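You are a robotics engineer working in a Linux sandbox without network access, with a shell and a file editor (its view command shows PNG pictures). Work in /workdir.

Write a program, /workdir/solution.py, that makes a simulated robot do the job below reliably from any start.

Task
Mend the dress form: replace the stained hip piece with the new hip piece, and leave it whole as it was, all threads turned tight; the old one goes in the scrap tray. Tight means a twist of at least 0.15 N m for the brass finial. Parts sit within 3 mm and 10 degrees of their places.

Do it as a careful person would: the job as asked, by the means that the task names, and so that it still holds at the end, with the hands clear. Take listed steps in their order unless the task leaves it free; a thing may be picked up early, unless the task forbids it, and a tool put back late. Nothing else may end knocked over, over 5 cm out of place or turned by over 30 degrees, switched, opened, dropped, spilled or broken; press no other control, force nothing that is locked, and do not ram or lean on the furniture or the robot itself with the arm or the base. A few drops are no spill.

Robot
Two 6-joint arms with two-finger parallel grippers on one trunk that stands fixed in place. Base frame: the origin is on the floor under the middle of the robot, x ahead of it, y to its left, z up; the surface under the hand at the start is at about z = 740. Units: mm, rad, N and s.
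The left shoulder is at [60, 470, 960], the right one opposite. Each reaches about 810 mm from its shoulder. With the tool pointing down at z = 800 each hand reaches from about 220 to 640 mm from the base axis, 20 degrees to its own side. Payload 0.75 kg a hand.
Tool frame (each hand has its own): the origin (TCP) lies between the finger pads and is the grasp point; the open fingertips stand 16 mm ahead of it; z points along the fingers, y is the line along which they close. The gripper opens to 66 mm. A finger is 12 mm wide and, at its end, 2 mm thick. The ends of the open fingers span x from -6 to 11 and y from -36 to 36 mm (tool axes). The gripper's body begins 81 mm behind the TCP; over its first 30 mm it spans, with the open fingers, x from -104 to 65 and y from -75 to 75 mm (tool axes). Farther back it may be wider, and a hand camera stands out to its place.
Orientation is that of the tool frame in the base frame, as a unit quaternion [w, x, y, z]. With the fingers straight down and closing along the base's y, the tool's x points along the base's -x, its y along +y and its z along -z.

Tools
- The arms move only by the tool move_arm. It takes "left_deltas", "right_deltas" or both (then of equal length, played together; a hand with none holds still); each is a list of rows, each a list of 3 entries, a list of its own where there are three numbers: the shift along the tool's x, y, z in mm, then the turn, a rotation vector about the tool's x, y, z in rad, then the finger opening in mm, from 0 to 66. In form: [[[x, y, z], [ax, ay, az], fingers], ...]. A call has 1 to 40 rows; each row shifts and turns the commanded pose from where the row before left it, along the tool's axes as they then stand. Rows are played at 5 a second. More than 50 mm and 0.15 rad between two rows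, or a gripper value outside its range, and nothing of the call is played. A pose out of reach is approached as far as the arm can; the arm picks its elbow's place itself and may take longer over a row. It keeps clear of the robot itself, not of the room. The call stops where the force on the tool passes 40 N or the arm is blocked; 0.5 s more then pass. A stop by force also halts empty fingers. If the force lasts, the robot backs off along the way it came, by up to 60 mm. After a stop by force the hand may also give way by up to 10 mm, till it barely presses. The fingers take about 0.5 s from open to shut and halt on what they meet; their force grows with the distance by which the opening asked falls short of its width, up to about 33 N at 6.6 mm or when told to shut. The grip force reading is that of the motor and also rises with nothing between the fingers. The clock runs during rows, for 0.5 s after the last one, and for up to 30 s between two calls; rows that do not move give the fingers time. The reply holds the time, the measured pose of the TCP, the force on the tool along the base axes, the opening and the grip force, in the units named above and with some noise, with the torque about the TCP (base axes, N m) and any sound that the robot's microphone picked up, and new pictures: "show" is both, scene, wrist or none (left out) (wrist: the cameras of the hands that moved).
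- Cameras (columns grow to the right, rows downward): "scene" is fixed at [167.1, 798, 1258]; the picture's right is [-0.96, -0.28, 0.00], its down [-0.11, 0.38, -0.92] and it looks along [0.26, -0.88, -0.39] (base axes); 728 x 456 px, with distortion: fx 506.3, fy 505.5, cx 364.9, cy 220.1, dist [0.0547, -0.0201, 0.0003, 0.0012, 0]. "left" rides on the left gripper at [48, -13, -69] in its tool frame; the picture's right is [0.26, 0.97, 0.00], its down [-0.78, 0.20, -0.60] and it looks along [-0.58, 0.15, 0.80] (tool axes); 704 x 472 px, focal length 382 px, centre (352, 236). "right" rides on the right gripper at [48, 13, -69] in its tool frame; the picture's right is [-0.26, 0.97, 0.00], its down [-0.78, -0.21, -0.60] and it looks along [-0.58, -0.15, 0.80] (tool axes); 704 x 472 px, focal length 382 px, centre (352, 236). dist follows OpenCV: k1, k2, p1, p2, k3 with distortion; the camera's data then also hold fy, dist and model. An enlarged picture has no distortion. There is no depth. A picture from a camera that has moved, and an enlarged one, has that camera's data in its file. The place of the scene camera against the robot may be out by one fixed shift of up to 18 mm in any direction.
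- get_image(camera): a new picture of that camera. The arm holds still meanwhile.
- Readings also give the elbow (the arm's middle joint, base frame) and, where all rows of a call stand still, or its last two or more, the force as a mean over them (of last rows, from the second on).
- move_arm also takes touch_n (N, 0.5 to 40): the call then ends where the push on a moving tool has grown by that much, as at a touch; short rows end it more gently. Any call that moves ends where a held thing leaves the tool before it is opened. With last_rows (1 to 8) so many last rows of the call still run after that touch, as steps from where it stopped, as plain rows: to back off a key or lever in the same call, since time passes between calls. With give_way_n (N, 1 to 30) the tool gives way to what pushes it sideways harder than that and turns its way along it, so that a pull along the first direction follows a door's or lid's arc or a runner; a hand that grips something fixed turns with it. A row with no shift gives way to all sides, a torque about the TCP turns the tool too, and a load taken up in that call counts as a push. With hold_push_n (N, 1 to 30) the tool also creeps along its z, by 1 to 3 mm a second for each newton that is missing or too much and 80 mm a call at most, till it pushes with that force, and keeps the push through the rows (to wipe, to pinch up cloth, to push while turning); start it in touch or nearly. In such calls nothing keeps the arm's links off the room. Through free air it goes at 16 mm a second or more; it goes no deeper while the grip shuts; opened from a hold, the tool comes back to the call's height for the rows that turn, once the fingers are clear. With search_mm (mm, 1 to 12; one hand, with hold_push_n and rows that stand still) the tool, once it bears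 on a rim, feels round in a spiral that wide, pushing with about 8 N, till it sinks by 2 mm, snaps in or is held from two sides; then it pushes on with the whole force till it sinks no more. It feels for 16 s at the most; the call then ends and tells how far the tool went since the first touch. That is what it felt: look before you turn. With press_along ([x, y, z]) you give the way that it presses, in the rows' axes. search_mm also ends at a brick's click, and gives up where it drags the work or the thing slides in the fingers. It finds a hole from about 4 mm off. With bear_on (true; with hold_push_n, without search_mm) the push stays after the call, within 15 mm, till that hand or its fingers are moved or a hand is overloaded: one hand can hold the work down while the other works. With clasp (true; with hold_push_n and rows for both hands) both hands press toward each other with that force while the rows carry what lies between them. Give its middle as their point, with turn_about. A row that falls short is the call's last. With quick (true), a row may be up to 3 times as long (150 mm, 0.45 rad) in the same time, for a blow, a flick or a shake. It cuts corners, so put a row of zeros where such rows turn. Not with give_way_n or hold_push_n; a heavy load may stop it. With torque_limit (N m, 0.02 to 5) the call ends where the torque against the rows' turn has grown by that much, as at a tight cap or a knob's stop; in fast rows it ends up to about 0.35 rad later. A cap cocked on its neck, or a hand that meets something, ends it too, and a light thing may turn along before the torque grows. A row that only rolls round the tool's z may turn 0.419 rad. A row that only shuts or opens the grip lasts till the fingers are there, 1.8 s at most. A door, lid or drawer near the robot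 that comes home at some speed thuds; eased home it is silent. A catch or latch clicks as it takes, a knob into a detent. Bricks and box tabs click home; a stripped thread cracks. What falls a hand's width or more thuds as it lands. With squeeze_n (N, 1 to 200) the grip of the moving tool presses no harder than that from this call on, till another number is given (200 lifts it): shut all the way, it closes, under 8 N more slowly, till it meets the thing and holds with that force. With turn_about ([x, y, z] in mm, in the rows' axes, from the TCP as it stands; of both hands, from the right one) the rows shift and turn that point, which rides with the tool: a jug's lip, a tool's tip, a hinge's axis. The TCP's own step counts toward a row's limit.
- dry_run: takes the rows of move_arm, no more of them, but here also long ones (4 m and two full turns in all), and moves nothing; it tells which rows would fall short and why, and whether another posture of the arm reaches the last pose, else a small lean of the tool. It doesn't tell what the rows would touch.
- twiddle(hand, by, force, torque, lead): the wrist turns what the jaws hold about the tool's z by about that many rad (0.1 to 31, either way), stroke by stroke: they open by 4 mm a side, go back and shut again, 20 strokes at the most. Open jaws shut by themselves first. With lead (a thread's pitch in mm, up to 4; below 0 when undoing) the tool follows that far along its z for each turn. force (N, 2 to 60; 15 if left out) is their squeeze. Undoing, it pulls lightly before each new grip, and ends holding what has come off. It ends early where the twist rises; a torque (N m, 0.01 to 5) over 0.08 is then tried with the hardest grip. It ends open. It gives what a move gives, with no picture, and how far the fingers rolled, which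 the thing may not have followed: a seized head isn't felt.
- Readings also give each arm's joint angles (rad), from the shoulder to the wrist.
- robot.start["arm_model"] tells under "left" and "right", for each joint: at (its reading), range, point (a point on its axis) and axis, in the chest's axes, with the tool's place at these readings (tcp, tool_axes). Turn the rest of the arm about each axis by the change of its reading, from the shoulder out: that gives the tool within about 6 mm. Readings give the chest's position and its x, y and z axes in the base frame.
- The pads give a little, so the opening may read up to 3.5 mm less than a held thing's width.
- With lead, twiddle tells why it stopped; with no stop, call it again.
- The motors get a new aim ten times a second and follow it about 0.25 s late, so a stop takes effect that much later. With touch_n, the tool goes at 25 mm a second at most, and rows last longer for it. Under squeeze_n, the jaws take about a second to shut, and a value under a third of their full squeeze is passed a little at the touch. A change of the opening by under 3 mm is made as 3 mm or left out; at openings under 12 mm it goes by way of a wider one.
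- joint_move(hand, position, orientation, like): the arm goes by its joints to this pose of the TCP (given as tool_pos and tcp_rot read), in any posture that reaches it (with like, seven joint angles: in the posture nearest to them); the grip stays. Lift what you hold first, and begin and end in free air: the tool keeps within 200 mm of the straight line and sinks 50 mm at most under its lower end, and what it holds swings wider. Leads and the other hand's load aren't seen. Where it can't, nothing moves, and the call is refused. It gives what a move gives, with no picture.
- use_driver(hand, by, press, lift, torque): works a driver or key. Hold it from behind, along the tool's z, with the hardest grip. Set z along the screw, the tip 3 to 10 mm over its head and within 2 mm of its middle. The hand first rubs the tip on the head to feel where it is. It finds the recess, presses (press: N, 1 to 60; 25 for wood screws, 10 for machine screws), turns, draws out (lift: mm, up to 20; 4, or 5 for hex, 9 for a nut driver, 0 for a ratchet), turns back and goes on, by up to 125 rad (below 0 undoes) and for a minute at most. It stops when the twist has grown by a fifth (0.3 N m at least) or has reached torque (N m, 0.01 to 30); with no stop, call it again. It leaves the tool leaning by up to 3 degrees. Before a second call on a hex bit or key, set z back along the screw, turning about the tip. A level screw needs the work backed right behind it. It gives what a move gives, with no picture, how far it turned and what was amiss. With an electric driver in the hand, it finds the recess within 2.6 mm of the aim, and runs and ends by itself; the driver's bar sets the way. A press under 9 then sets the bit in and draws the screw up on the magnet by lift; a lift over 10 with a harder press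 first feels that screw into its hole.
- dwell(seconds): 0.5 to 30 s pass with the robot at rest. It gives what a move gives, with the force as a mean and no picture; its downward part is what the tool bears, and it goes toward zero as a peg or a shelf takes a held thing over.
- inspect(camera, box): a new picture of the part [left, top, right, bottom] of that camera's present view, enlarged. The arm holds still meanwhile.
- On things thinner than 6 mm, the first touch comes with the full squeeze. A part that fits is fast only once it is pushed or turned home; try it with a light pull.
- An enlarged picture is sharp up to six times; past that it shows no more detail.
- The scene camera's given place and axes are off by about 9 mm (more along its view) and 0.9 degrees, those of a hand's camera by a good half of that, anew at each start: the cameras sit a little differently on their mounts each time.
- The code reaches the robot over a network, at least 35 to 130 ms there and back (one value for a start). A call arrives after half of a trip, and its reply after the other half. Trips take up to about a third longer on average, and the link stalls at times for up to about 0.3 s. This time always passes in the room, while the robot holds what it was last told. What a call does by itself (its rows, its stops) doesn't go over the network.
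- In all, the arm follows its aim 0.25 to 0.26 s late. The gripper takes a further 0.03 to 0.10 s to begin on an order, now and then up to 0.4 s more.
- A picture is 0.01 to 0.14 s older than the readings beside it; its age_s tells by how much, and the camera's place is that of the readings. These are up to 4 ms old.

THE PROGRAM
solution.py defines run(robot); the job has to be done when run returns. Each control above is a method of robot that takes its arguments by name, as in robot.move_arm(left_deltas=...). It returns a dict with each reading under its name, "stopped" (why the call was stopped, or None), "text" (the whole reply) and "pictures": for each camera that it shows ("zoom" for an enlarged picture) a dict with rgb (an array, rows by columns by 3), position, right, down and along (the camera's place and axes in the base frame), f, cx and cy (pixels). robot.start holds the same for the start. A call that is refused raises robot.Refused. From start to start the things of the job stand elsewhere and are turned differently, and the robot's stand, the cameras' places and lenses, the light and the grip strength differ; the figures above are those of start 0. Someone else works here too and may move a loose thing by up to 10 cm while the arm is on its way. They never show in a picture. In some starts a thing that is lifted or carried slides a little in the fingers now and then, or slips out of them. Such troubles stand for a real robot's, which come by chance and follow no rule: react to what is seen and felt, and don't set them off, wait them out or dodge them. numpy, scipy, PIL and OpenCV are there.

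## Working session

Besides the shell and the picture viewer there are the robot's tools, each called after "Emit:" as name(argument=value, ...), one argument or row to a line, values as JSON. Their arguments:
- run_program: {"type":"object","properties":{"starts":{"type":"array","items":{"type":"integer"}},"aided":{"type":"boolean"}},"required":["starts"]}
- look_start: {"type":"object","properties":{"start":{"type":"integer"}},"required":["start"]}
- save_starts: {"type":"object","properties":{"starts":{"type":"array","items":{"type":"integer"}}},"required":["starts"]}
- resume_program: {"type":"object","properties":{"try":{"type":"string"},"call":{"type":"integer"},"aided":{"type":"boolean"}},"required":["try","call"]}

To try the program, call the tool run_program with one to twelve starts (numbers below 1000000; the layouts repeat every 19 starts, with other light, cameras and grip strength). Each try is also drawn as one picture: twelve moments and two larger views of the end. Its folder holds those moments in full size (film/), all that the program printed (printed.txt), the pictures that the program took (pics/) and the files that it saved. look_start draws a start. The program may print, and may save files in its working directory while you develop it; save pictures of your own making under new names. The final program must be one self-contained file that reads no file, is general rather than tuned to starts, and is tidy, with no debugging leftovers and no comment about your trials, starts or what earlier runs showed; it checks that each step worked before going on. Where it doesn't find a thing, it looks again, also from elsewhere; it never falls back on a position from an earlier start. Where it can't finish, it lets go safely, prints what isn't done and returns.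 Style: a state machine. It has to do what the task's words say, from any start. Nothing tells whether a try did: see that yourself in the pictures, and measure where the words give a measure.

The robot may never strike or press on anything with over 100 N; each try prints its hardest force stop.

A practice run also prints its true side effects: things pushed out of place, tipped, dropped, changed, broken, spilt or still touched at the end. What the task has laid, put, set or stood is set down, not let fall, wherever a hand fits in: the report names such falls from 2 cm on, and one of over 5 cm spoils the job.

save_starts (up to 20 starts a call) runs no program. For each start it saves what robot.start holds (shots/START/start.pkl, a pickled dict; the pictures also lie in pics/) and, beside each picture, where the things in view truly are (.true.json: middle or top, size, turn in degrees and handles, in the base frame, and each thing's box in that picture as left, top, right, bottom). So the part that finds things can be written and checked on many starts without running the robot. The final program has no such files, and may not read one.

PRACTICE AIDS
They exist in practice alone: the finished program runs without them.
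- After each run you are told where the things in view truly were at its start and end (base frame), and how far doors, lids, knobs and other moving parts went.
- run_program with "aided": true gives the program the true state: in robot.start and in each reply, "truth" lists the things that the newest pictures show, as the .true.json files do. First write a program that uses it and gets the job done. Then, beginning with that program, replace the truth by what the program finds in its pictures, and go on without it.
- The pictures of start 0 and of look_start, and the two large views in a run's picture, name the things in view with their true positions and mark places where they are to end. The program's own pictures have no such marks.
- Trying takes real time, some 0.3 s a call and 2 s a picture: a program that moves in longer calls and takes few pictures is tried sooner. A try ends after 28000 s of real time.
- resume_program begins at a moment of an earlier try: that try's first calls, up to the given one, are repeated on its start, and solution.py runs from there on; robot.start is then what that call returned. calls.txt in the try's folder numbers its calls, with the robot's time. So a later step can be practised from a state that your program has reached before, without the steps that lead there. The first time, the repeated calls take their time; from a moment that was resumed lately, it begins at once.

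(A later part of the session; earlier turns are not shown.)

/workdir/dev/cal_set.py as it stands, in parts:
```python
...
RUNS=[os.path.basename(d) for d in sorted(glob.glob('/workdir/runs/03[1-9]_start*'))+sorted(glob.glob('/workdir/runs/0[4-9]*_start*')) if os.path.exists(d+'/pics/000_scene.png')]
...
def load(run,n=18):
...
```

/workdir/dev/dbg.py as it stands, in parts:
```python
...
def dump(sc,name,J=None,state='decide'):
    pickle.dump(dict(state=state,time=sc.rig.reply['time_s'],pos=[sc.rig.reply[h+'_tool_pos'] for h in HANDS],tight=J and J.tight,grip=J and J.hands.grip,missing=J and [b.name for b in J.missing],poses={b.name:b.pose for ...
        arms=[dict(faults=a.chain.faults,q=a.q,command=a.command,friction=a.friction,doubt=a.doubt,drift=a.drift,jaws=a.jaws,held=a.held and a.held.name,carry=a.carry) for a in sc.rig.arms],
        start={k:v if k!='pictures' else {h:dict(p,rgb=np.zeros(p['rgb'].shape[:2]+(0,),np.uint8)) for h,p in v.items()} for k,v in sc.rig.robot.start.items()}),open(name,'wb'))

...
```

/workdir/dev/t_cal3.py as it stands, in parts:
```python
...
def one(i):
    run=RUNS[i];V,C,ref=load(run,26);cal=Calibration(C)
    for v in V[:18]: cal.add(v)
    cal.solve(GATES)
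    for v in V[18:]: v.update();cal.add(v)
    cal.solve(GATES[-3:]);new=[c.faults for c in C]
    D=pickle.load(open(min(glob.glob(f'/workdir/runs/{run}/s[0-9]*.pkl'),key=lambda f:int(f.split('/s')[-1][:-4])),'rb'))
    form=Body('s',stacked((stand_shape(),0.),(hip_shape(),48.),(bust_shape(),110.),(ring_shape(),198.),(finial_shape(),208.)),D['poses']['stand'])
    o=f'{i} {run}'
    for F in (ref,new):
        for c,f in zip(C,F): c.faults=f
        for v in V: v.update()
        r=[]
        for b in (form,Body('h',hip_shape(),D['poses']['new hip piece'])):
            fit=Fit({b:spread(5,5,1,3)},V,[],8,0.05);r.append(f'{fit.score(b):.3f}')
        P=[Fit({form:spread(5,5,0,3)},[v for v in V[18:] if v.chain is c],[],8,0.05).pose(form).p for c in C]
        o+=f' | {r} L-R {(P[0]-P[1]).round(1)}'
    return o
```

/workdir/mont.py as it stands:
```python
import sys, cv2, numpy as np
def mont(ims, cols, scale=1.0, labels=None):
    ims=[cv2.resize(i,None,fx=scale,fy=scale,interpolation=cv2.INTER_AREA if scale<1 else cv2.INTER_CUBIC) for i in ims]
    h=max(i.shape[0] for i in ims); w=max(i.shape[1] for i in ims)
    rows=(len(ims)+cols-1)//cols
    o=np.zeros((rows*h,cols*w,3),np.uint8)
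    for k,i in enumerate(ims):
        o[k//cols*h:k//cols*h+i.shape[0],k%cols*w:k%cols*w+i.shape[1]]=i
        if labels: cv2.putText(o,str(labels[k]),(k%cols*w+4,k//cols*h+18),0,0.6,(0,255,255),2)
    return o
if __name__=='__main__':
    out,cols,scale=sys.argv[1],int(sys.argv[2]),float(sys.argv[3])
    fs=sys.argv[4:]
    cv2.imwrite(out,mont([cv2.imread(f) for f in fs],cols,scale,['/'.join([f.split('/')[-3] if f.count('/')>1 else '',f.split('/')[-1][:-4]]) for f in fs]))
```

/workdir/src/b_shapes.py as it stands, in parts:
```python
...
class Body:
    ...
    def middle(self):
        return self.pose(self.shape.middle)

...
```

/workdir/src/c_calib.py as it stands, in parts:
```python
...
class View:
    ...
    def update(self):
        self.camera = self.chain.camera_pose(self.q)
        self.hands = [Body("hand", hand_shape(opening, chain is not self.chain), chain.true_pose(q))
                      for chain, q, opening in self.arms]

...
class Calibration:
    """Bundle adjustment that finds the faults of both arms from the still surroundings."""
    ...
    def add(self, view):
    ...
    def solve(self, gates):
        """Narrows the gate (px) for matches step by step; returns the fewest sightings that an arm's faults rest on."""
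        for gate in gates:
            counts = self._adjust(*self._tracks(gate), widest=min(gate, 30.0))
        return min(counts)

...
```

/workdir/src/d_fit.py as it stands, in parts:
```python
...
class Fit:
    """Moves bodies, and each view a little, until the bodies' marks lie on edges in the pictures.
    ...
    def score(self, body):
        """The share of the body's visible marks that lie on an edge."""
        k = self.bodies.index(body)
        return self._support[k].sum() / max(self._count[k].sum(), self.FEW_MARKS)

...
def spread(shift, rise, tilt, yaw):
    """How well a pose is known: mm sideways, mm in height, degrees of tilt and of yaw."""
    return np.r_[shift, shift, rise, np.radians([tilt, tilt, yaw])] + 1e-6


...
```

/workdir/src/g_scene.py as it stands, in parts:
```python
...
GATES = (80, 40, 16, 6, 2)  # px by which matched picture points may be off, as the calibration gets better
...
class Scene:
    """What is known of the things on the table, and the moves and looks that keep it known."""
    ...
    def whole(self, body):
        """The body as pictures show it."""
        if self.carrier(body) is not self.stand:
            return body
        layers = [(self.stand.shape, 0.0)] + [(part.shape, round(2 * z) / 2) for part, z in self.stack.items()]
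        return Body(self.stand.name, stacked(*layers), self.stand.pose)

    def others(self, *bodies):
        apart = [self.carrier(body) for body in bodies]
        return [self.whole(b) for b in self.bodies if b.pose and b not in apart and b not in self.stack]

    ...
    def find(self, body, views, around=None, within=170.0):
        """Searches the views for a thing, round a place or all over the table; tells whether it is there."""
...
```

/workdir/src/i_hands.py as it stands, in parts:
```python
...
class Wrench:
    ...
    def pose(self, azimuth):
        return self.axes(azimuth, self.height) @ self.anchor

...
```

```bash
cd /workdir; cat src/f_arm.py src/e_plan.py src/d_fit.py
```

```text
# ------------------------------------------------------------------- arms

class Trouble(Exception):
    """A step did not work out."""


class OutOfReach(Trouble):
    """The robot could not follow the rows."""


OPEN = 66.0
STILL = ([0.0, 0.0, 0.0], [0.0, 0.0, 0.0])
JOINT_SETS = np.array(list(itertools.product((False, True), repeat=6)))


class Arm:
    """Moves one arm by its joints, making up for sag and friction.

    The robot keeps a commanded pose that can't be read. It is reckoned as the pose of the
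    joint angles `command`, moved by `drift`; a Kalman filter finds the drift and the friction.
    """

    JITTER, POSE_JITTER = 0.002, np.array([0.5, 0.5, 1.0, 0.003, 0.003, 0.003])

    def __init__(self, rig, hand):
        self.rig, self.hand = rig, hand
        self.chain = Chain(hand, rig.robot.start)
        self.jaws = OPEN
        self.held, self.carry = None, Pose()
        self.friction = np.ones(6)
        self.doubt = np.diag([0.0] * 6 + [0.25 ** 2] * 6)
        self.read(rig.robot.start)
        self.forget_command()

    @property
    def tool(self):
        return self.chain.true_pose(self.q)

    @property
    def load(self):
        """What the hand holds, in tool axes."""
        return self.held and self.held.at(self.carry)

    def hold(self, body):
        """From now on the body rides with the tool, as it lies now."""
        self.held, self.carry = body, self.tool.inv() @ body.pose

    def read(self, reply):
        chain, hand = self.chain, self.hand
        coarse = np.delete(reply[hand + "_joint angles"], 2) * chain.signs
        picture = reply["pictures"].get(hand)
        if picture:
            R = nearest_rotation(np.transpose([picture[k] for k in ("right", "down", "along")])) @ chain.mount.R.T
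        else:
            R = Rotation.from_quat(np.roll(reply[hand + "_tcp_rot"], -1)).as_matrix()
        noise = np.array([0.1] * 3 + [0.0003 if picture else 0.0007] * 3)
        J = chain.jacobian(coarse) / noise[:, None]
        miss = chain.read_pose(coarse).to(Pose(reply[hand + "_tool_pos"], R)) / noise
        self.q = coarse + np.linalg.solve(J.T @ J + np.eye(6) / 0.0007 ** 2, J.T @ miss)
        self.opening = reply[hand + "_opening"]
        self.twist = self.tool.R[:, 2] @ reply[hand + "_wrist_torque"]
        if self.held:
            self.held.pose = self.tool @ self.carry

    def forget_command(self):
        self.command, self.drift = self.q - self.chain.sag(self.q), Pose()
        self.doubt[:6] = self.doubt[:, :6] = 0.0
        self.add_doubt(5 * self.POSE_JITTER)

    def add_doubt(self, at_tool):
        to_origin = lever(-self.tool.p)
        self.doubt[:6, :6] += (to_origin * at_tool ** 2) @ to_origin.T

    def learn(self, wanted, sense, distance):
        """Corrects drift and friction by where the joints came to rest after a move through free air."""
        J, trail = self.chain.jacobian(wanted), self.chain.stiction(wanted)
        miss = J @ (self.q - wanted)
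        self.add_doubt((0.08 + distance / 2000) * self.POSE_JITTER + 0.05 * np.abs(miss))
        slope = np.c_[lever(self.tool.p), -J * sense * trail]
        noise = np.diag(self.POSE_JITTER ** 2) + (J * (self.JITTER ** 2 + ((1 - np.abs(sense)) * trail) ** 2)) @ J.T
        gain = self.doubt @ slope.T @ np.linalg.inv(slope @ self.doubt @ slope.T + noise)
        change = gain @ miss
        self.doubt -= gain @ slope @ self.doubt
        self.drift = Pose().nudged(change[:6]) @ self.drift
        self.friction = np.clip(self.friction + change[6:], 0.3, 2.5)

    def aim_for(self, q, sense=0.0, push=np.zeros(3)):
        """The command that brings the joints to q, each in its sense, and lets the tool push with a force."""
        strain = 1e-3 * JOINT_GIVE * (push @ self.chain.jacobian(q)[:3])
        return q - self.chain.sag(q) + strain + sense * self.friction * self.chain.stiction(q)

    def rows(self, aims):
        rows = []
        for goal in aims:
            for count in range(int(np.abs(goal - self.command).max() / 0.4) + 1, 60):
                poses = [self.chain.read_pose(q) for q in np.linspace(self.command, goal, count + 1)]
                poses[0] = self.drift @ poses[0]
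                steps = [(a.R.T @ (b.p - a.p), rot_log(a.R.T @ b.R)) for a, b in zip(poses, poses[1:])]
                if all(np.linalg.norm(shift) < 48 and np.linalg.norm(turn) < 0.145 for shift, turn in steps):
                    break
            rows += [[shift.round(4).tolist(), turn.round(6).tolist(), self.jaws] for shift, turn in steps]
            self.command, self.drift = goal, Pose()
        return rows

    def play(self, rows, show=False, **options):
        for first in range(0, len(rows), 40):
            reply = self.rig.robot.move_arm(show="wrist" if show and first + 40 >= len(rows) else "none",
                                            **{self.hand + "_deltas": rows[first:first + 40]}, **options)
            self.rig.note(reply)
            short = any("out of reach" in key for key in reply)
            if reply["stopped"] or short:
                for arm in self.rig.arms:
                    arm.forget_command()
                if reply["stopped"]:
                    raise Trouble(f"the {self.hand} arm {reply['stopped']}")
                raise OutOfReach(f"the {self.hand} arm fell short of its aim")

    def follow(self, path, free=True, relax=True, show=False, push=np.zeros(3)):
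        """Goes along a joint path; relaxed at its end, the joints don't creep on."""
        senses = np.clip(np.diff([self.q, *path], axis=0) * len(path) / 0.004, -1, 1)
        last_stretch = path[-1] - (self.q if len(path) < 4 else path[-4])
        distance = sum(travel(a, b) for a, b in zip([self.q, *path], path))
        aims = [self.aim_for(q, sense, push) for q, sense in zip(path, senses)]
        self.play(self.rows(aims + [aims[-1], self.aim_for(path[-1], 0.0, push)] * relax), show)
        if np.abs(self.q - path[-1]).max() > 0.25:
            self.forget_command()
        elif free:
            self.learn(path[-1], senses[-1] * (np.abs(last_stretch) > 0.003), distance)

    def line(self, goal, step):
        """Joint path along a straight line of the tool."""
        path = trace(self.chain, between(self.tool, goal, step), self.q)
        if path is None:
            raise Trouble(f"the {self.hand} arm can't follow its line")
        return path

    def glide(self, goal, step=6.0, **options):
        self.follow(self.line(goal, step), **options)

    def correction(self, goal, focus, weights):
        """Joint angles nearer to a pose, with as few joints moved as is worth their jitter."""
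        tool = self.tool
        J = self.chain.jacobian(self.q)
        J[:3] += np.cross(J[3:].T, tool.R @ focus).T
        J = np.diag(weights) @ J
        miss = np.r_[goal(focus) - tool(focus), tool.to(goal)[3:]] * weights
        steps = np.linalg.solve((J.T @ J) * JOINT_SETS[:, :, None] * JOINT_SETS[:, None] + 25 * np.eye(6),
                                ((miss @ J) * JOINT_SETS)[..., None])[..., 0]
        jitter = JOINT_SETS @ (J ** 2).sum(0) * self.JITTER ** 2
        return self.q + steps[np.argmin(((steps @ J.T - miss) ** 2).sum(1) + jitter)], np.linalg.norm(miss)

    def settle(self, goal, within=0.8, focus=np.zeros(3), weights=(1, 1, 1, 22, 22, 22), tries=5):
        """Creeps onto a pose in free air, judged at a point of the tool; returns the miss that is left."""
        for _ in range(tries):
            q, miss = self.correction(goal, focus, weights)
            if miss < within or np.array_equal(q, self.q):
                return miss
            self.nudge(q)
        return self.correction(goal, focus, weights)[1]

    def nudge(self, q):
        start, sense = self.q, np.sign(q - self.q)
        self.play(self.rows([self.aim_for(q, sense)] * 2 + [self.aim_for(q)]))
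        self.learn(q, sense, travel(start, q))

    def relax(self):
        """Stops pressing on whatever the tool has met."""
        self.play(self.rows([self.aim_for(self.q)]))

    def set_jaws(self, opening, **options):
        self.jaws = float(opening)
        self.play([[*STILL, self.jaws]], **options)

    def look(self):
        if self.hand not in self.rig.reply["pictures"]:
            self.play([[*STILL, self.jaws]], show=True)
        return View(self.rig.reply["pictures"][self.hand], [self, self.rig.other(self)])

    def close_up(self, points):
        """A picture that is enlarged round these points."""
        plain = self.rig.robot.start["pictures"][self.hand]
        size = np.array(plain["rgb"].shape[1::-1], float)
        x = self.chain.camera_pose(self.q).inv()(points).reshape(-1, 3)
        uv = np.clip(plain["f"] * x[:, :2] / np.maximum(x[:, 2:], 1.0) + size / 2, 0, size)
        half = size / 2 * np.clip((np.ptp(uv, axis=0) / size).max(), 1 / 6, 0.98)
        middle = np.clip((uv.min(0) + uv.max(0)) / 2, half, size - half)
        edges = [int(round(edge)) for edge in np.r_[middle - half, middle + half]]
        picture = self.rig.robot.inspect(camera=self.hand, box=edges)["pictures"]["zoom"]
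        return View(picture, [self, self.rig.other(self)])


class Rig:
    """Both arms and the link to the robot."""

    def __init__(self, robot):
        self.robot, self.reply = robot, robot.start
        self.arms = [Arm(self, hand) for hand in HANDS]

    def other(self, arm):
        return self.arms[1 - self.arms.index(arm)]

    def note(self, reply):
        self.reply = reply
        for arm in self.arms:
            arm.read(reply)


# ------------------------------------------------------- clearance and paths

BENCH = box((-400, 175), (-900, 900), (0, 835))
LINK_RADIUS, PEDESTAL_RADIUS = 42.0, 85.0
JOINT_LEVERS = np.array([450.0, 450.0, 400.0, 130.0, 220.0, 110.0])


def padded(points, pad):
    return np.c_[points, np.full(len(points), pad)]


def pedestal_and_upper_arm(chain, q):
    return np.r_[padded(np.linspace(chain.shoulder - 110 * UP, chain.shoulder - 30 * UP, 3), PEDESTAL_RADIUS),
                 padded(np.linspace(chain.shoulder, chain.links(q)[0], 10), LINK_RADIUS)]


def arm_points(chain, q, opening):
    """An arm as an obstacle."""
    elbow, wrist, _, _ = chain.links(q + chain.faults[:6])
    return np.r_[pedestal_and_upper_arm(chain, q + chain.faults[:6]),
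                 padded(np.linspace(elbow, wrist, 12), LINK_RADIUS),
                 padded(chain.true_pose(q)(thinned(hand_shape(round(opening), True).skin, 18.0)), 10.0)]


class Space:
    """What an arm has to keep clear of: the table, the robot's bench and points that are padded to balls."""

    FAR, MARGIN, ALTITUDE = 60.0, 25.0, 105.0  # on its way the hand stays that high, over any loose part
    HOUSING_MARGIN = 4.0
    FINGER_LEEWAY = 5.0  # the fingertips may come that much nearer to the table

    def __init__(self, chain, floor, balls):
        self.chain, self.floor = chain, floor
        self.points, self.pads = balls[:, :3], balls[:, 3]

    def clearance(self, q, opening, load=None):
        """The least gap round the arm, and round a load whose pose is given in tool axes."""
        tool, hand = self.chain.true_pose(q), hand_shape(round(opening), True)
        elbow, wrist, _, _ = self.chain.links(q + self.chain.faults[:6])
        own = pedestal_and_upper_arm(self.chain, q)
        points = tool.inv()(np.r_[self.points, own[:, :3]])
        near = np.linalg.norm(points - hand.middle, axis=1) < hand.radius + 2 * self.FAR
        points, pads = points[near], np.r_[self.pads, own[:, 3]][near]
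        gaps = [self.FAR, BENCH.distance(np.linspace(elbow, wrist, 6)).min() - LINK_RADIUS,
                (from_segment(self.points, elbow, wrist) - self.pads).min(initial=np.inf) - LINK_RADIUS]
        for k, solid in enumerate(hand.solids):
            margin, leeway = (0.0, self.FINGER_LEEWAY) if k < 2 else (self.HOUSING_MARGIN, 0.0)
            gaps += [self._above_ground(tool(solid.corners)) + leeway - margin,
                     (solid.distance(points) - pads).min(initial=np.inf) - margin]
        if load:
            near = np.linalg.norm(points - load.middle, axis=1) < load.shape.radius + 2 * self.FAR
            gaps += [self._above_ground((tool @ load.pose)(load.shape.corners)),
                     (load.distance(points[near]) - pads[near]).min(initial=np.inf)]
        return min(gaps)

    def _above_ground(self, corners):
        return min(corners[:, 2].min() - self.floor, BENCH.distance(corners).min())

    def blocks(self, eye, target):
        return (from_segment(self.points, eye, target) < self.pads + 4).any()

    def route(self, start, goal, opening, load=None):
        """Joint waypoints that lead freely from start to goal, if need be narrowly; None where none are found."""
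        return self._route(start, goal, opening, load, 1.0) or self._route(start, goal, opening, load, 0.4)

    def _route(self, start, goal, opening, load, care):
        def room(q):
            tool = self.chain.true_pose(q)
            corners = [tool(hand_shape(round(opening), True).corners)] + ([tool(load.corners)] if load else [])
            return np.array([self.clearance(q, opening, load), min(c[:, 2].min() for c in corners) - TABLE_Z])

        def free(q):
            near_ends = [gaps + care ** 2 * np.array([0.12, 0.2]) * travel(q, end) for end, gaps in ends]
            return (room(q) >= np.min([(care * self.MARGIN, self.ALTITUDE), *near_ends], axis=0)).all()

        @functools.lru_cache(maxsize=None)
        def joined(i, j):
            steps = np.linspace(nodes[i], nodes[j], int(travel(nodes[i], nodes[j]) / 25 / care) + 3)[1:-1]
            return all(free(q) for k in (2, 0, 3, 1) for q in steps[k::4])

        nodes = [start, goal]
        ends = [(end, room(end) - 2.0) for end in nodes]
        for more in self._detours(start, goal):
            nodes += [q for q in more if within_limits(q) and free(q)]
            costs = np.array([[travel(a, b) + 60 for b in nodes] for a in nodes])
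            for _ in range(60):
                before = sparse.csgraph.dijkstra(costs, indices=1, return_predecessors=True)[1]
                if before[0] < 0:
                    break
                way = [0]
                while way[-1] != 1:
                    way.append(before[way[-1]])
                blocked = next((leg for leg in zip(way, way[1:]) if not joined(*sorted(leg))), None)
                if blocked is None:
                    return [nodes[i] for i in way[1:]]
                costs[blocked] = costs[blocked[::-1]] = 0
        return None

    def _detours(self, start, goal):
        """Batches of waypoints, from the obvious to the random."""
        yield []
        chain, dice = self.chain, np.random.default_rng(0)
        ends = [(chain.true_pose(q), q) for q in (start, goal)]
        yield [chain.joints_for([pose.backed(back).raised(rise)], chain.bend(q))[0] for pose, q in ends
               for back, rise in ((0, 50), (50, 0), (0, 130), (70, 110), (0, 240), (90, 260))]
        for _ in range(3):
            yield [start + share * (goal - start) + dice.normal([0, -0.7, -0.25, 0, 0, 0], 0.85) * scatter
                   for share, scatter in [(0, 0.2), (1, 0.2)] * 4 + [(dice.random(), 0.42) for _ in range(16)]]


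def travel(a, b):
    """About how far the hand goes between two sets of joint angles, in mm."""
    return np.linalg.norm((b - a) * JOINT_LEVERS)


def between(a, b, step):
    """Poses on the straight line after a up to b, about so many mm apart."""
    way = a.to(b)
    count = int(max(np.linalg.norm(way[:3]), 150 * np.linalg.norm(way[3:])) / step) + 1
    steps = np.outer(np.arange(1, count + 1) / count, way)
    return [Pose(p, R) for p, R in zip(a.p + steps[:, :3], rot_exp(steps[:, 3:]) @ a.R)]


def trace(chain, poses, start, margin=0.02):
    """Joint path through poses that lie close together; None where there is none."""
    path = chain.joints_for(poses, chain.bend(start))
    smooth = (np.abs(np.diff([start, *path], axis=0)) < 0.8).all()
    return list(path) if smooth and within_limits(path, margin).all() else None


def eased(a, b, chain, pace=1.0):
    """Steps from a to b in joint space that start and end gently."""
    _, _, p, R = chain.links(np.linspace(a, b, 9))
    shift = np.linalg.norm(np.diff(p, axis=0), axis=1).max() / 40
    turn = np.linalg.norm(rot_log(R[1:] @ R[:-1].transpose(0, 2, 1)), axis=1).max() / 0.13
    count = int(max(8 * shift, 8 * turn, np.abs(b - a).max() / 0.25) / pace) + 1
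    speeds = np.r_[0.5, np.ones(count - 1), 0.45, 0.15] if count > 1 else np.array([0.75, 0.25])
    return list(a + np.outer(np.cumsum(speeds) / speeds.sum(), b - a))


# ------------------------------------------------- fitting shapes to pictures

EDGE_CONTRAST = 0.07


class Sighting:
    """The marks of one body in one view, with the edges found beside them."""

    CHOICES = 3

    def __init__(self, body, view, others, reach):
        self.view = view
        marks = body.shape.contour(body.pose.inv()(view.camera.p))
        places = body.pose(marks[:, :3])
        seen = view.shows(view.project(places), 2) & (view.depth(places) > 25)
        for other in others:
            seen[seen] = ~other.hides(places[seen], view.camera.p, 0.35)
        for hand in view.hands:
            seen[seen] = ~hand.hides(places[seen], view.camera.p, -0.6)
        self.marks, places = marks[seen], places[seen]
        self.uv = view.project(places)
        way = view.project(places + 0.1 * self.marks[:, 3:6] @ body.pose.R.T) - self.uv
        self.normals = unit(way) @ [[0, 1], [-1, 0]]
        self.scale = view.f / np.median(view.depth(places)) if seen.any() else 1.0
        self.offsets, self.strengths = np.zeros((2, len(places), self.CHOICES))
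        if seen.any():
            self._find_edges(max(reach * self.scale, 3.0))

    def _find_edges(self, reach):
        step = max(0.5, reach / 20, 0.05 * self.scale)
        blur = max(0.8, 1.5 * step) / step
        half_line = max(1.8, 0.9 * self.scale) / step
        pad = int(3 * blur + half_line) + 1
        across = np.arange(-int(reach / step) - pad, int(reach / step) + pad + 1) * step
        along = np.linspace(-1, 1, 5) * max(1.5, 0.5 * self.scale)
        tangents = self.normals @ [[0, -1], [1, 0]]
        at = (self.uv[:, None, None] + along[:, None, None] * tangents[:, None, None]
              + across[:, None] * self.normals[:, None, None])
        patches = self.view.image.sample(at, step)
        profile = ndimage.gaussian_filter1d(patches.mean(1), blur, axis=1, mode="nearest")
        slope = np.linalg.norm(np.gradient(profile, axis=1), axis=2) * 2.5 * blur
        askew = np.linalg.norm(ndimage.gaussian_filter1d(patches[:, -1] - patches[:, 0], blur, axis=1), axis=2)
        light = profile[..., 0]
        sides = [ndimage.shift(light, (0, d), order=1, mode="nearest") for d in (-half_line, half_line)]
        dark = (sides[0] + sides[1]) / 2 - light - 0.3 * np.abs(sides[0] - sides[1])
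        response = np.where(self.marks[:, 6:] > 0, 1.5 * dark, slope)
        before, here, after = (response[:, pad + d:len(across) - pad + d] for d in (-1, 0, 1))
        contrast = np.maximum(here - 0.5 * askew[:, pad:-pad], 0) * ((here > before) & (here >= after))
        best = np.argsort(-contrast, axis=1)[:, :self.CHOICES]
        before, here, after, contrast = (np.take_along_axis(a, best, 1) for a in (before, here, after, contrast))
        fraction = np.clip(0.5 * (after - before) / np.maximum(2 * here - before - after, 1e-6), -0.5, 0.5)
        self.offsets = across[pad + best] + fraction * step
        self.strengths = contrast ** 2 / (contrast ** 2 + EDGE_CONTRAST ** 2)

    def pull(self, pose, camera, tolerance):
        """For each mark: how far off its edge lies (px), how sure that is, and the slopes by a nudge."""
        places = pose(self.marks[:, :3])
        x = camera.inv()(places)
        uv = self.view.f * x[:, :2] / x[:, 2:] + self.view.centre
        gaps = self.offsets - ((uv - self.uv) * self.normals).sum(1)[:, None]
        sigma = np.hypot(0.6, tolerance * self.scale)
        votes = self.strengths * np.exp(-0.5 * (gaps / sigma) ** 2)
        total = votes.sum(1)
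        by_x = np.c_[self.normals, -(self.normals * x[:, :2]).sum(1) / x[:, 2]] * self.view.f / x[:, 2:]
        gap = (votes * gaps).sum(1) / np.maximum(total, 1e-9)
        return gap, total / (total + 0.25) / (2 * sigma) ** 2, places, by_x @ camera.R.T, votes.max(1)


class Fit:
    """Moves bodies, and each view a little, until the bodies' marks lie on edges in the pictures.

    Each body comes with the spread (mm, rad; base axes) of its pose as it is given.
    """

    VIEW_SPREAD, FEW_MARKS = np.array([0.7] * 3 + [0.001] * 3), 30

    def __init__(self, spreads, views, others=(), reach=6.0, view_spread=1.0):
        self.bodies, self.views, self.others = list(spreads), list(views), list(others)
        self.pairs = list(itertools.product(range(len(self.bodies)), range(len(self.views))))
        self.spread = np.concatenate([*spreads.values(), *[self.VIEW_SPREAD * view_spread] * len(views)])
        self.state = np.zeros((len(self.bodies) + len(self.views), 6))
        self.cameras = [v.camera for v in views]
        while True:
            self._descend(reach)
            if reach < 1.0:
                break
            reach *= 0.42

    def pose(self, body):
        nudge = self.state[self.bodies.index(body)]
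        turned = rot_exp(nudge[3:]) @ body.pose.R
        return Pose(body.middle + nudge[:3] - turned @ body.shape.middle, turned)

    def score(self, body):
        """The share of the body's visible marks that lie on an edge."""
        k = self.bodies.index(body)
        return self._support[k].sum() / max(self._count[k].sum(), self.FEW_MARKS)

    def in_sight(self, body):
        return self._count[self.bodies.index(body)].sum() >= self.FEW_MARKS

    def _descend(self, reach):
        count = len(self.bodies)
        placed = [b.at(self.pose(b)) for b in self.bodies]
        views = [v.nudged(d) for v, d in zip(self.views, self.state[count:])]
        self.sightings = [Sighting(placed[i], views[k], placed[:i] + placed[i + 1:] + self.others, reach)
                          for i, k in self.pairs]
        self._support, self._count = np.zeros((2, count, len(views)))
        for tolerance in np.geomspace(reach / 2, reach / 5, 6):
            H, g = np.diag(self.spread ** -2.0), -self.state.ravel() / self.spread ** 2
            poses = [self.pose(b) for b in self.bodies]
            cameras = [v.camera.nudged(d) for v, d in zip(self.views, self.state[count:])]
            for (i, k), sighting in zip(self.pairs, self.sightings):
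                gap, weight, places, slope, votes = sighting.pull(poses[i], cameras[k], max(tolerance, 0.15))
                J = np.c_[slope, np.cross(places - poses[i](self.bodies[i].shape.middle), slope),
                          -slope, -np.cross(places - cameras[k].p, slope)]
                index = np.r_[6 * i:6 * i + 6, 6 * (count + k):6 * (count + k) + 6]
                H[np.ix_(index, index)] += (J.T * weight) @ J
                g[index] += J.T @ (weight * gap)
                self._support[i, k], self._count[i, k] = votes.sum(), len(votes)
            self.state += 1.3 * np.linalg.solve(H, g).reshape(-1, 6)


def spread(shift, rise, tilt, yaw):
    """How well a pose is known: mm sideways, mm in height, degrees of tilt and of yaw."""
    return np.r_[shift, shift, rise, np.radians([tilt, tilt, yaw])] + 1e-6


def edge_evidence(view, reach, height, others):
    """For eight directions, how far each pixel speaks for or against an edge within reach; zero where hidden."""
    dx, dy = (cv2.Sobel(view.image.tones(1.5), -1, *order) * 0.4 for order in ((1, 0), (0, 1)))
    xx, xy, yy = (dx * dx).sum(2), (dx * dy).sum(2), (dy * dy).sum(2)
    strength, twice = (xx + yy) / (xx + yy + (1.3 * EDGE_CONTRAST) ** 2), np.arctan2(2 * xy, xx - yy)
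    disc = cv2.getStructuringElement(cv2.MORPH_ELLIPSE, (2 * int(np.clip(reach, 1, 15)) + 1,) * 2)
    maps = np.array([cv2.dilate(strength * np.maximum(np.cos(twice - k * np.pi / 4), 0) ** 3, disc) for k in range(8)])
    maps = np.array([cv2.blur(m, disc.shape) for m in maps - 0.15 - 0.8 * maps.mean(0)])
    cells = np.mgrid[4:view.size[0]:8, 4:view.size[1]:8].T
    ground = view.on_level(cells.reshape(-1, 2), height)
    hidden = np.any([b.hides(ground, view.camera.p, -2.0) for b in (*view.hands, *others)], axis=0)
    shown = 1 - cv2.dilate(hidden.reshape(cells.shape[:2]).astype(np.float32), None)
    return maps * cv2.resize(shown, tuple(view.size))


def scan(shape, attitudes, area, views, others, places=3, each=1):
    """Shifts attitudes all over an area (low and high x, y); returns some at each place that edges speak for most."""
    step = float(np.clip(shape.radius / 11, 2.0, 14.0))
    grid = np.mgrid[area[0][0]:area[1][0]:step, area[0][1]:area[1][1]:step, 0:1][..., 0].transpose(1, 2, 0)
    width, height = max(int(110 / step), 20), attitudes[0](shape.middle)[2]
    tiles = [np.s_[i:i + width, j:j + width]
             for i in range(0, grid.shape[0], width) for j in range(0, grid.shape[1], width)]
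    total = np.zeros((len(attitudes), *grid.shape[:2]), np.float32)
    for view in views:
        camera = view.camera
        distance = np.linalg.norm(view.on_level(view.centre, height) - camera.p)
        maps = edge_evidence(view, 0.7 * step * view.f / min(distance, 600), height, others)
        maps = np.pad(maps, ((0, 0), (1, 1), (0, 0))).reshape(-1, view.size[0])
        for tile in tiles:
            spots = grid[tile].reshape(-1, 3)
            middles = spots + height * UP
            if not (view.shows(view.project(middles), -shape.radius / 2) & (view.depth(middles) > 50)).any():
                continue
            shifts = (spots @ camera.R).astype(np.float32).T[:, :, None]
            for k, attitude in enumerate(attitudes):
                marks = shape.sketch(tuple(np.round(5 * unit((camera.p - middles.mean(0)) @ attitude.R))))
                local = camera.inv() @ attitude
                x, tangents = local(marks[:, :3]), marks[:, 3:6] @ local.R.T
                normals = np.cross(x + shifts.mean(1).T, tangents)
                layer = np.round(np.arctan2(normals[:, 1], normals[:, 0]) * 8 / np.pi) % 8
                u, v, depth = shifts + x.T[:, None].astype(np.float32)
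                scale = view.f / np.maximum(depth, 30)
                row = np.clip(v * scale + np.float32(view.centre[1] + 1), 0, int(view.size[1]) + 1)
                found = cv2.remap(maps, u * scale + np.float32(view.centre[0]),
                                  row + (layer * (view.size[1] + 2)).astype(np.float32), cv2.INTER_NEAREST)
                total[k][tile] += found.mean(1).reshape(grid[tile].shape[:2])
    best = total.max(0)
    peaks = np.argwhere((best == ndimage.maximum_filter(best, 7)) & (best > 0.6 * best.max()))
    peaks = sorted(map(tuple, peaks), key=lambda peak: -best[peak])[:places]
    return [attitudes[k].shifted(grid[i, j]) for i, j in peaks for k in np.argsort(-total[:, i, j])[:each]]
```

```bash
cd /workdir; cat dev/pv.py dev/t_lie.py dev/t_find.py dev/r.py dev/rng.sh; ls runs/038_start43 runs/038_start47; ls runs/038_start47/pics | head -150 | tr '\n' ' '
```

```text
"views of any run's saved pictures (calibrated again from its survey)"
from cal_set import *
def chains(run):
    f=f'/workdir/dev/faults_{run}.pkl'
    ref=sorted(glob.glob(f'/workdir/runs/{run}/s[0-9]*.pkl'))
    k=int(run.split('start')[1]);st=pickle.load(open(f'/workdir/shots/{k%19}/start.pkl','rb'))
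    if ref:
        D=pickle.load(open(ref[-1],'rb'));F=[d['faults'] for d in D['arms']];st=D['start']
    elif os.path.exists(f): F=pickle.load(open(f,'rb'))
    else:
        V,C,_=load(run,18);cal=Calibration(C)
        for v in V: cal.add(v)
        print(cal.solve(GATES));F=[c.faults for c in C];pickle.dump(F,open(f,'wb'))
    C={h:Chain(h,st) for h in HANDS}
    for h,x in zip(HANDS,F): C[h].faults=x
    return C
def view(run,n,hand,C,bend=1,opening=66):
    f=glob.glob(f'/workdir/runs/{run}/pics/{n:03d}_*.json')[0];p=json.load(open(f));p['rgb']=cv2.imread(f[:-4]+'png')[...,::-1]
    a,o=A(),A();a.chain=C[hand];o.chain=C['left' if hand=='right' else 'right'];a.opening=opening;o.opening=66;o.q=mirrored(o,HOME)
    tool=Pose(p['position'],nearest_rotation(np.transpose([p[k] for k in('right','down','along')])))@a.chain.mount.inv()
    a.q=a.chain.angles(tool.p[None],tool.R[None],bend)[0]
    return View(p,[a,o])
"plans for parts that lie at random places"
from t_plan import *
def advance(J,until):
    sc=J.scene;o=''
    for k in range(12):
        if J.decide() is not State.TAKE or until(J): return o
        part=J.part;a=Reach(sc,part).way_to_take();sc.stack.pop(part,None)
        a.arm.q=mirrored(a.arm,HOME)
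        if sc.route(a.arm,a.backed) is None: o+='NOROUTE'
        part.pose=a.place;a.arm.q=a.q;a.arm.hold(part);a.arm.q=a.lifted
        b=Reach(sc,part).way_to_put(a.arm,a.grip);a.arm.held=None;part.pose=b.place;a.arm.q=mirrored(a.arm,HOME)
        if sc.on_post(b.place): sc.mount(part)
        o+=f" {a.arm.hand[0]}{a.grip.dip}>{'P' if sc.on_post(b.place) else 'T' if sc.in_tray(part) else 'S'}{'l'*int(part.pose.tilt()>30)}"
    return o+' LOOP'
def one(s):
    J=mk(s);sc=J.scene;sc.stack.pop(sc.finial);rng=np.random.default_rng(s);out=[]
    for part in (sc.old,sc.new,sc.bust,sc.ring,sc.finial):
        advance(J,lambda J:J.part is part and (part is sc.old or not sc.on_post(sc.old.pose)))
        keep=({b:b.pose for b in sc.bodies},dict(sc.stack))
        for k in range(4 if part is sc.finial else 1):
            sc.stack.pop(part,None)
            while 1:
                p=np.r_[sc.stand.pose.p[:2]+rng.normal(0,[100,200]),0]
                part.pose=part.shape.resting(rot_z(rng.random()*6.28)@(rot_y(np.pi) if k>1 else part.lies[rng.integers(len(part.lies))]),sc.floor).shifted(p)
                if sc.table_top[0][0]+40<p[0]<700 and abs(p[1])<480 and min(b.distance(part.corners).min() for b in sc.others(part))>3: break
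            t=time.time()
            try: o=advance(J,lambda J:J.part is not part)
            except Trouble as e: o=' FAIL'
            near=min((b.distance(part.corners).min(),b.name) for b in sc.others(part))
            out.append(f'{part.name[:3]}{np.int32(p[:2])}{o}'+(f' ({near[1][:5]} {near[0]:.0f})' if 'FAIL' in o else '')+(f' {time.time()-t:.0f}s' if time.time()-t>10 else ''))
            for b in sc.bodies: b.pose=keep[0][b]
            sc.stack=dict(keep[1])
    return f'{s} '+' | '.join(out)
"explore's finds on the survey pictures of past runs"
from cal_set import *
R=[r for r in RUNS if r[:3] in('034','035','036')]
def one(i):
    run=R[i];V,C,ref=load(run,18)
    if ref:
        for c,f in zip(C,ref): c.faults=f
        for v in V: v.update()
    else:
        cal=Calibration(C)
        for v in V: cal.add(v)
        cal.solve(GATES)
    class Rg: arms=[]
    sc=Scene(Rg);o=run
    T=pickle.load(open(f"/workdir/dev/cal_{int(run.split('start')[1])%19}.pkl",'rb'))['truth']
    for b in (sc.leaflet, sc.stand, sc.tray, sc.board, sc.new):
        t=time.time();ok=sc.find(b,V,sc.board.pose.p if b is sc.new else None,135)
        o+=f' | {b.name[:5]} {ok} {time.time()-t:.0f}s'
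    if ok: o+=f" share {stain_share(sc.new,V,sc.others(sc.old,sc.new)):.3f} off {(sc.new.middle-T['new hip piece']['centre']).round(0)} tilt {sc.new.pose.tilt():.0f}/{T['new hip piece']['tilt']} score {Fit({sc.new:spread(1,1,1,1)},V,sc.others(sc.new),3).score(sc.new):.2f}"
    return o
import sys,os
os.environ['OMP_NUM_THREADS']=os.environ['OPENBLAS_NUM_THREADS']='1'
sys.path.insert(0,'/workdir/dev')
import importlib
from multiprocessing import Pool
m=importlib.import_module(sys.argv[1])
import lib; sys.modules['lib']=lib
S=[int(a) for a in sys.argv[2:]] or range(19)
def f(s):
    try: return m.one(s)
    except Exception:
        import traceback; return f'{s} '+' / '.join(traceback.format_exc().splitlines()[-4::1])[-330:]
if __name__=='__main__':
    with Pool(2) as p:
        for r in p.imap(f,S): print(r,flush=True)
#!/bin/bash
# rng.sh RUN_startN a b : picture files a..b
ls /workdir/runs/$1/pics/*.png | awk -F/ -v a=$2 -v b=$3 '{split($NF,x,"_"); if(x[1]+0>=a && x[1]+0<=b) print}'
runs/038_start43:
calls.txt
film
film.png
pics
printed.txt
solution.py

runs/038_start47:
calls.txt
film
film.png
pics
printed.txt
solution.py
000_left.json 000_left.png 000_right.json 000_right.png 000_scene.json 000_scene.png 002_left.json 002_left.png 004_left.json 004_left.png 006_left.json 006_left.png 007_left.json 007_left.png 009_left.json 009_left.png 011_left.json 011_left.png 012_left.json 012_left.png 014_left.json 014_left.png 017_right.json 017_right.png 018_right.json 018_right.png 020_right.json 020_right.png 021_right.json 021_right.png 023_right.json 023_right.png 025_right.json 025_right.png 026_right.json 026_right.png 028_right.json 028_right.png 031_left.json 031_left.png 032_left.json 032_left.png 034_left.json 034_left.png 035_left.json 035_left.png 037_left.json 037_left.png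 038_left.json 038_left.png 040_left.json 040_left.png 041_left.json 041_left.png 044_right.json 044_right.png 045_right.json 045_right.png 047_right.json 047_right.png 048_right.json 048_right.png 049_right.json 049_right.png 051_right.json 051_right.png 052_right.json 052_right.png 053_right.json 053_right.png 057_left.json 057_left.png 058_zoom.json 058_zoom.png 059_left.json 059_left.png 060_zoom.json 060_zoom.png 061_left.json 061_left.png 062_left.json 062_left.png 064_left.json 064_left.png 065_left.json 065_left.png 068_right.json 068_right.png 069_right.json 069_right.png 070_right.json 070_right.png 072_right.json 072_right.png 073_right.json 073_right.png 079_zoom.json 079_zoom.png 083_zoom.json 083_zoom.png 090_zoom.json 090_zoom.png 093_zoom.json 093_zoom.png 101_zoom.json 101_zoom.png 104_zoom.json 104_zoom.png 109_zoom.json 109_zoom.png 111_zoom.json 111_zoom.png 117_zoom.json 117_zoom.png 119_zoom.json 119_zoom.png 124_zoom.json 124_zoom.png 127_zoom.json 127_zoom.png 134_zoom.json 134_zoom.png 136_zoom.json 136_zoom.png 144_zoom.json 144_zoom.png 146_zoom.json 146_zoom.png 153_zoom.json 153_zoom.png 155_zoom.json 155_zoom.png 160_zoom.json 160_zoom.png 162_zoom.json 162_zoom.png 171_zoom.json 171_zoom.png 173_zoom.json 173_zoom.png 180_zoom.json 180_zoom.png 182_zoom.json 182_zoom.png 189_zoom.json 189_zoom.png 191_zoom.json 191_zoom.png 197_zoom.json 197_zoom.png 
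```

```bash
cd /workdir; python3 mont.py v/a.jpg 3 0.7 runs/038_start47/pics/000_scene.png $(dev/rng.sh 038_start47 57 60) runs/038_start47/pics/002_left.png; cat dev/cal_set.py dev/lib.py dev/t_plan.py
```

```text
"survey pictures of whole runs, as Views, with the final faults of the run for reference"
from dv import *
import json,os
RUNS=[os.path.basename(d) for d in sorted(glob.glob('/workdir/runs/03[1-9]_start*'))+sorted(glob.glob('/workdir/runs/0[4-9]*_start*')) if os.path.exists(d+'/pics/000_scene.png')]
class A: pass
def load(run,n=18):
    k=int(run.split('start')[1]);st=pickle.load(open(f'/workdir/shots/{k%19}/start.pkl','rb'))
    ref=sorted(glob.glob(f'/workdir/runs/{run}/s[0-9]*.pkl'))or sorted(glob.glob(f'/workdir/runs/03*_start{k}/s[0-9]*.pkl'))
    D=pickle.load(open(ref[-1],'rb')) if ref else None
    if D: st=D['start']
    arms={}
    for h in HANDS:
        a=arms[h]=A();a.chain=Chain(h,st);a.q=mirrored(a,HOME);a.opening=66
    V=[]
    for f in [f for f in sorted(glob.glob(f'/workdir/runs/{run}/pics/*.json')) if f.endswith(('left.json','right.json'))][:n]:
        h='left' if 'left' in f else 'right';p=json.load(open(f));a=arms[h];o=arms['right' if h=='left' else 'left']
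        p['rgb']=cv2.imread(f[:-4]+'png')[...,::-1]
        tool=Pose(p['position'],nearest_rotation(np.transpose([p[k] for k in('right','down','along')])))@a.chain.mount.inv()
        a.q=a.chain.joints_for([tool],1)[0];o.q=mirrored(o,HOME)
        if len(V)>=18:
            S=[];fh=open(f'/workdir/runs/{run}/servo.pkl','rb')
            try:
                while 1: S.append(pickle.load(fh))
            except EOFError: pass
            a.q=min((s['q'] for s in S if s['hand']==h),key=lambda q:np.linalg.norm(a.chain.read_pose(q).to(tool)*[1,1,1,300,300,300]))
        V.append(View(p,[a,o]))
    return V,[arms[h].chain for h in HANDS],D and [d['faults'] for d in D['arms']]
def scatter(V,chains,ref):
    "how far the views disagree (mm) on table points, with the reference as truth"
    out=[]
    for P in [(400,250,770),(400,0,850),(400,-250,760)]:
        eyes,rays=[],[]
        for v in V:
            c=v.chain.camera_pose(v.q,ref[chains.index(v.chain)]);x=c.inv()(P)
            if x[2]>50 and abs(x[0]/x[2])<0.92 and abs(x[1]/x[2])<0.62: eyes.append(v.camera.p);rays.append(v.camera.R@unit(x))
        M=np.eye(3)-np.einsum('ni,nj->nij',rays,rays);X=np.linalg.solve(M.sum(0),np.einsum('nij,nj->i',M,eyes))
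        out.append(np.sqrt((np.einsum('nij,nj->ni',M,X-np.array(eyes))**2).sum(1).mean()))
    return np.array(out)
import glob,os
import numpy as np
np.set_printoptions(precision=2,suppress=True,linewidth=180)
__name__="lib"
for _f in sorted(glob.glob('/workdir/src/*.py')):
    exec(compile(open(_f).read(),_f,'exec'),globals())
"plans the whole job offline on true poses"
from dv import *
class Rob:
    Refused=ValueError
    def __init__(s,k): s.start=pickle.load(open(f'/workdir/shots/{k}/start.pkl','rb'))
def mk(s):
    D=pickle.load(open(f'/workdir/dev/cal_{s}.pkl','rb'));T=D['truth']
    J=Job(Rob(s));sc=J.scene
    for a,v in zip(J.rig.arms,D['views']): a.chain.faults=v.chain.faults;a.q=mirrored(a,HOME)
    def P(n): t=T[n];return Pose(t['centre'][:2]+[t['foot_top_z'][0]],rot_z(np.radians(t['yaw'])))
    sc.put(sc.stand,P('dress form stand'));sc.tray.pose=P('scrap tray');sc.board.pose=P('spare part board')
    fn=f'/workdir/dev/found_{s}.pkl'
    if not os.path.exists(fn):
        for v in D['views']: v._tones={}
        sc.find(sc.leaflet,D['views']);sc.find(sc.new,D['views'],sc.board.pose.p,135);pickle.dump((sc.leaflet.pose,sc.new.pose),open(fn,'wb'))
    sc.leaflet.pose,sc.new.pose=pickle.load(open(fn,'rb'))
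    fn=f'/workdir/dev/top_{s}.pkl'
    if not os.path.exists(fn):
        for v in D['views']: v._tones={}
        sc.find_table(D['views']);pickle.dump(sc.table_top,open(fn,'wb'))
    sc.table_top=pickle.load(open(fn,'rb'))
    return J
def one(s):
    J=mk(s);sc=J.scene;o=f'{s} {np.int32(sc.table_top).ravel()}';t0=time.time()
    w=Wrench(J.hands);w.choose_sweep();sc.stack.pop(sc.finial);o+=f' turn {w.arm.hand[0]} dip{w.grip.dip} {w.high-w.low:.0f}'
    for k in range(11):
        st=J.decide()
        if st is not State.TAKE: break
        t=time.time();part=J.part;a=Reach(sc,part).way_to_take()
        sc.stack.pop(part,None)
        g1=a.cost
        part.pose=a.place;a.arm.q=a.q;a.arm.hold(part);a.arm.q=a.lifted
        b=Reach(sc,part).way_to_put(a.arm,a.grip);a.arm.held=None;part.pose=b.place;a.arm.q=mirrored(a.arm,HOME)
        g2=b.cost
        if sc.on_post(b.place): sc.mount(part)
        dip=np.degrees(np.arcsin(-a.grip.pose.R[2,2]))
        o+=f" |{part.name[:3]} {a.arm.hand[0]}{dip:.0f} {g1:.0f}>{g2:.0f} {'P' if sc.on_post(b.place) else 'T' if sc.in_tray(part) else np.int32(b.place.p[:2])}"+(f' {time.time()-t:.0f}s' if time.time()-t>4 else '')
    return o+f' {st.name} {time.time()-t0:.0f}s'
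```

View /workdir/v/a.jpg

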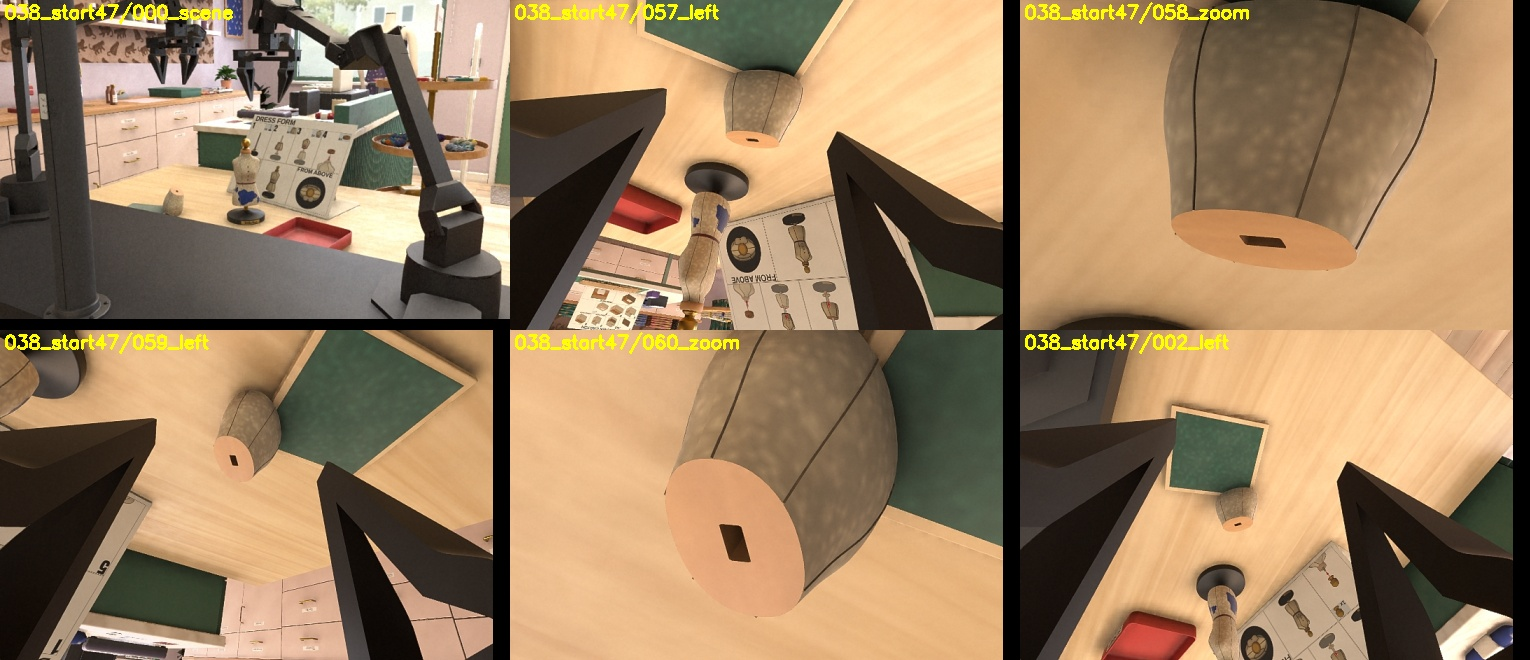

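```bash
cd /workdir/dev; cat > t_board.py <<'E'
"explore's finds of the fixed things on the survey pictures of past runs, against truth"
from cal_set import *
R=RUNS
def faults(run,V,C,ref):
    f=f'/workdir/dev/faults_{run}.pkl'
    if not ref and os.path.exists(f): ref=pickle.load(open(f,'rb'))
    if ref:
        for c,x in zip(C,ref): c.faults=x
        for v in V: v.update()
    else:
        cal=Calibration(C)
        for v in V: cal.add(v)
        cal.solve(GATES);pickle.dump([c.faults for c in C],open(f,'wb'))
def scene(run):
    V,C,ref=load(run,18);faults(run,V,C,ref)
    class Rg: arms=[]
    T=pickle.load(open(f"/workdir/dev/cal_{int(run.split('start')[1])%19}.pkl",'rb'))['truth']
    return Scene(Rg),V,T
def one(i):
    run=R[i];sc,V,T=scene(run);o=f'{i} {run}'
    for b,n in ((sc.leaflet,None),(sc.stand,'dress form stand'),(sc.tray,'scrap tray'),(sc.board,'spare part board'),(sc.new,'new hip piece')):
        t=time.time();ok=sc.find(b,V,sc.board.pose.p if b is sc.new and sc.board.pose else None,135)
        if not ok: o+=f' | {b.name[:5]} NOTFOUND';continue
        w=sc.whole(b);s=Fit({w:spread(1,1,1,1)},V,sc.others(b),3).score(w)
        d=np.linalg.norm(b.middle[:2]-T[n]['centre'][:2]) if n else 0
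        o+=f' | {b.name[:5]} {s:.2f} {d:.0f}'+(' BAD' if d>15 else '')
    return o
E
python3 - <<'E'
import sys; sys.path.insert(0,'/workdir/dev')
from t_board import *
print(len(R)); print([(i,r) for i,r in enumerate(R) if r[:3]>='035'])
print(one(R.index('038_start47')))
E
```

```text
74
[(32, '035_start19'), (33, '035_start20'), (34, '035_start21'), (35, '035_start22'), (36, '035_start23'), (37, '035_start24'), (38, '035_start25'), (39, '035_start26'), (40, '035_start27'), (41, '035_start28'), (42, '035_start29'), (43, '035_start30'), (44, '036_start0'), (45, '036_start1'), (46, '036_start11'), (47, '036_start13'), (48, '036_start2'), (49, '036_start3'), (50, '036_start4'), (51, '036_start5'), (52, '036_start6'), (53, '036_start9'), (54, '037_start31'), (55, '037_start32'), (56, '037_start33'), (57, '037_start34'), (58, '037_start35'), (59, '037_start36'), (60, '037_start37'), (61, '037_start38'), (62, '037_start39'), (63, '037_start40'), (64, '038_start41'), (65, '038_start42'), (66, '038_start43'), (67, '038_start44'), (68, '038_start45'), (69, '038_start46'), (70, '038_start47'), (71, '038_start48'), (72, '038_start49'), (73, '038_start50')]
70 038_start47 | leafl 0.75 0 | stand 0.56 3 | scrap 0.56 2 | spare 0.35 515 BAD | new h NOTFOUND
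```

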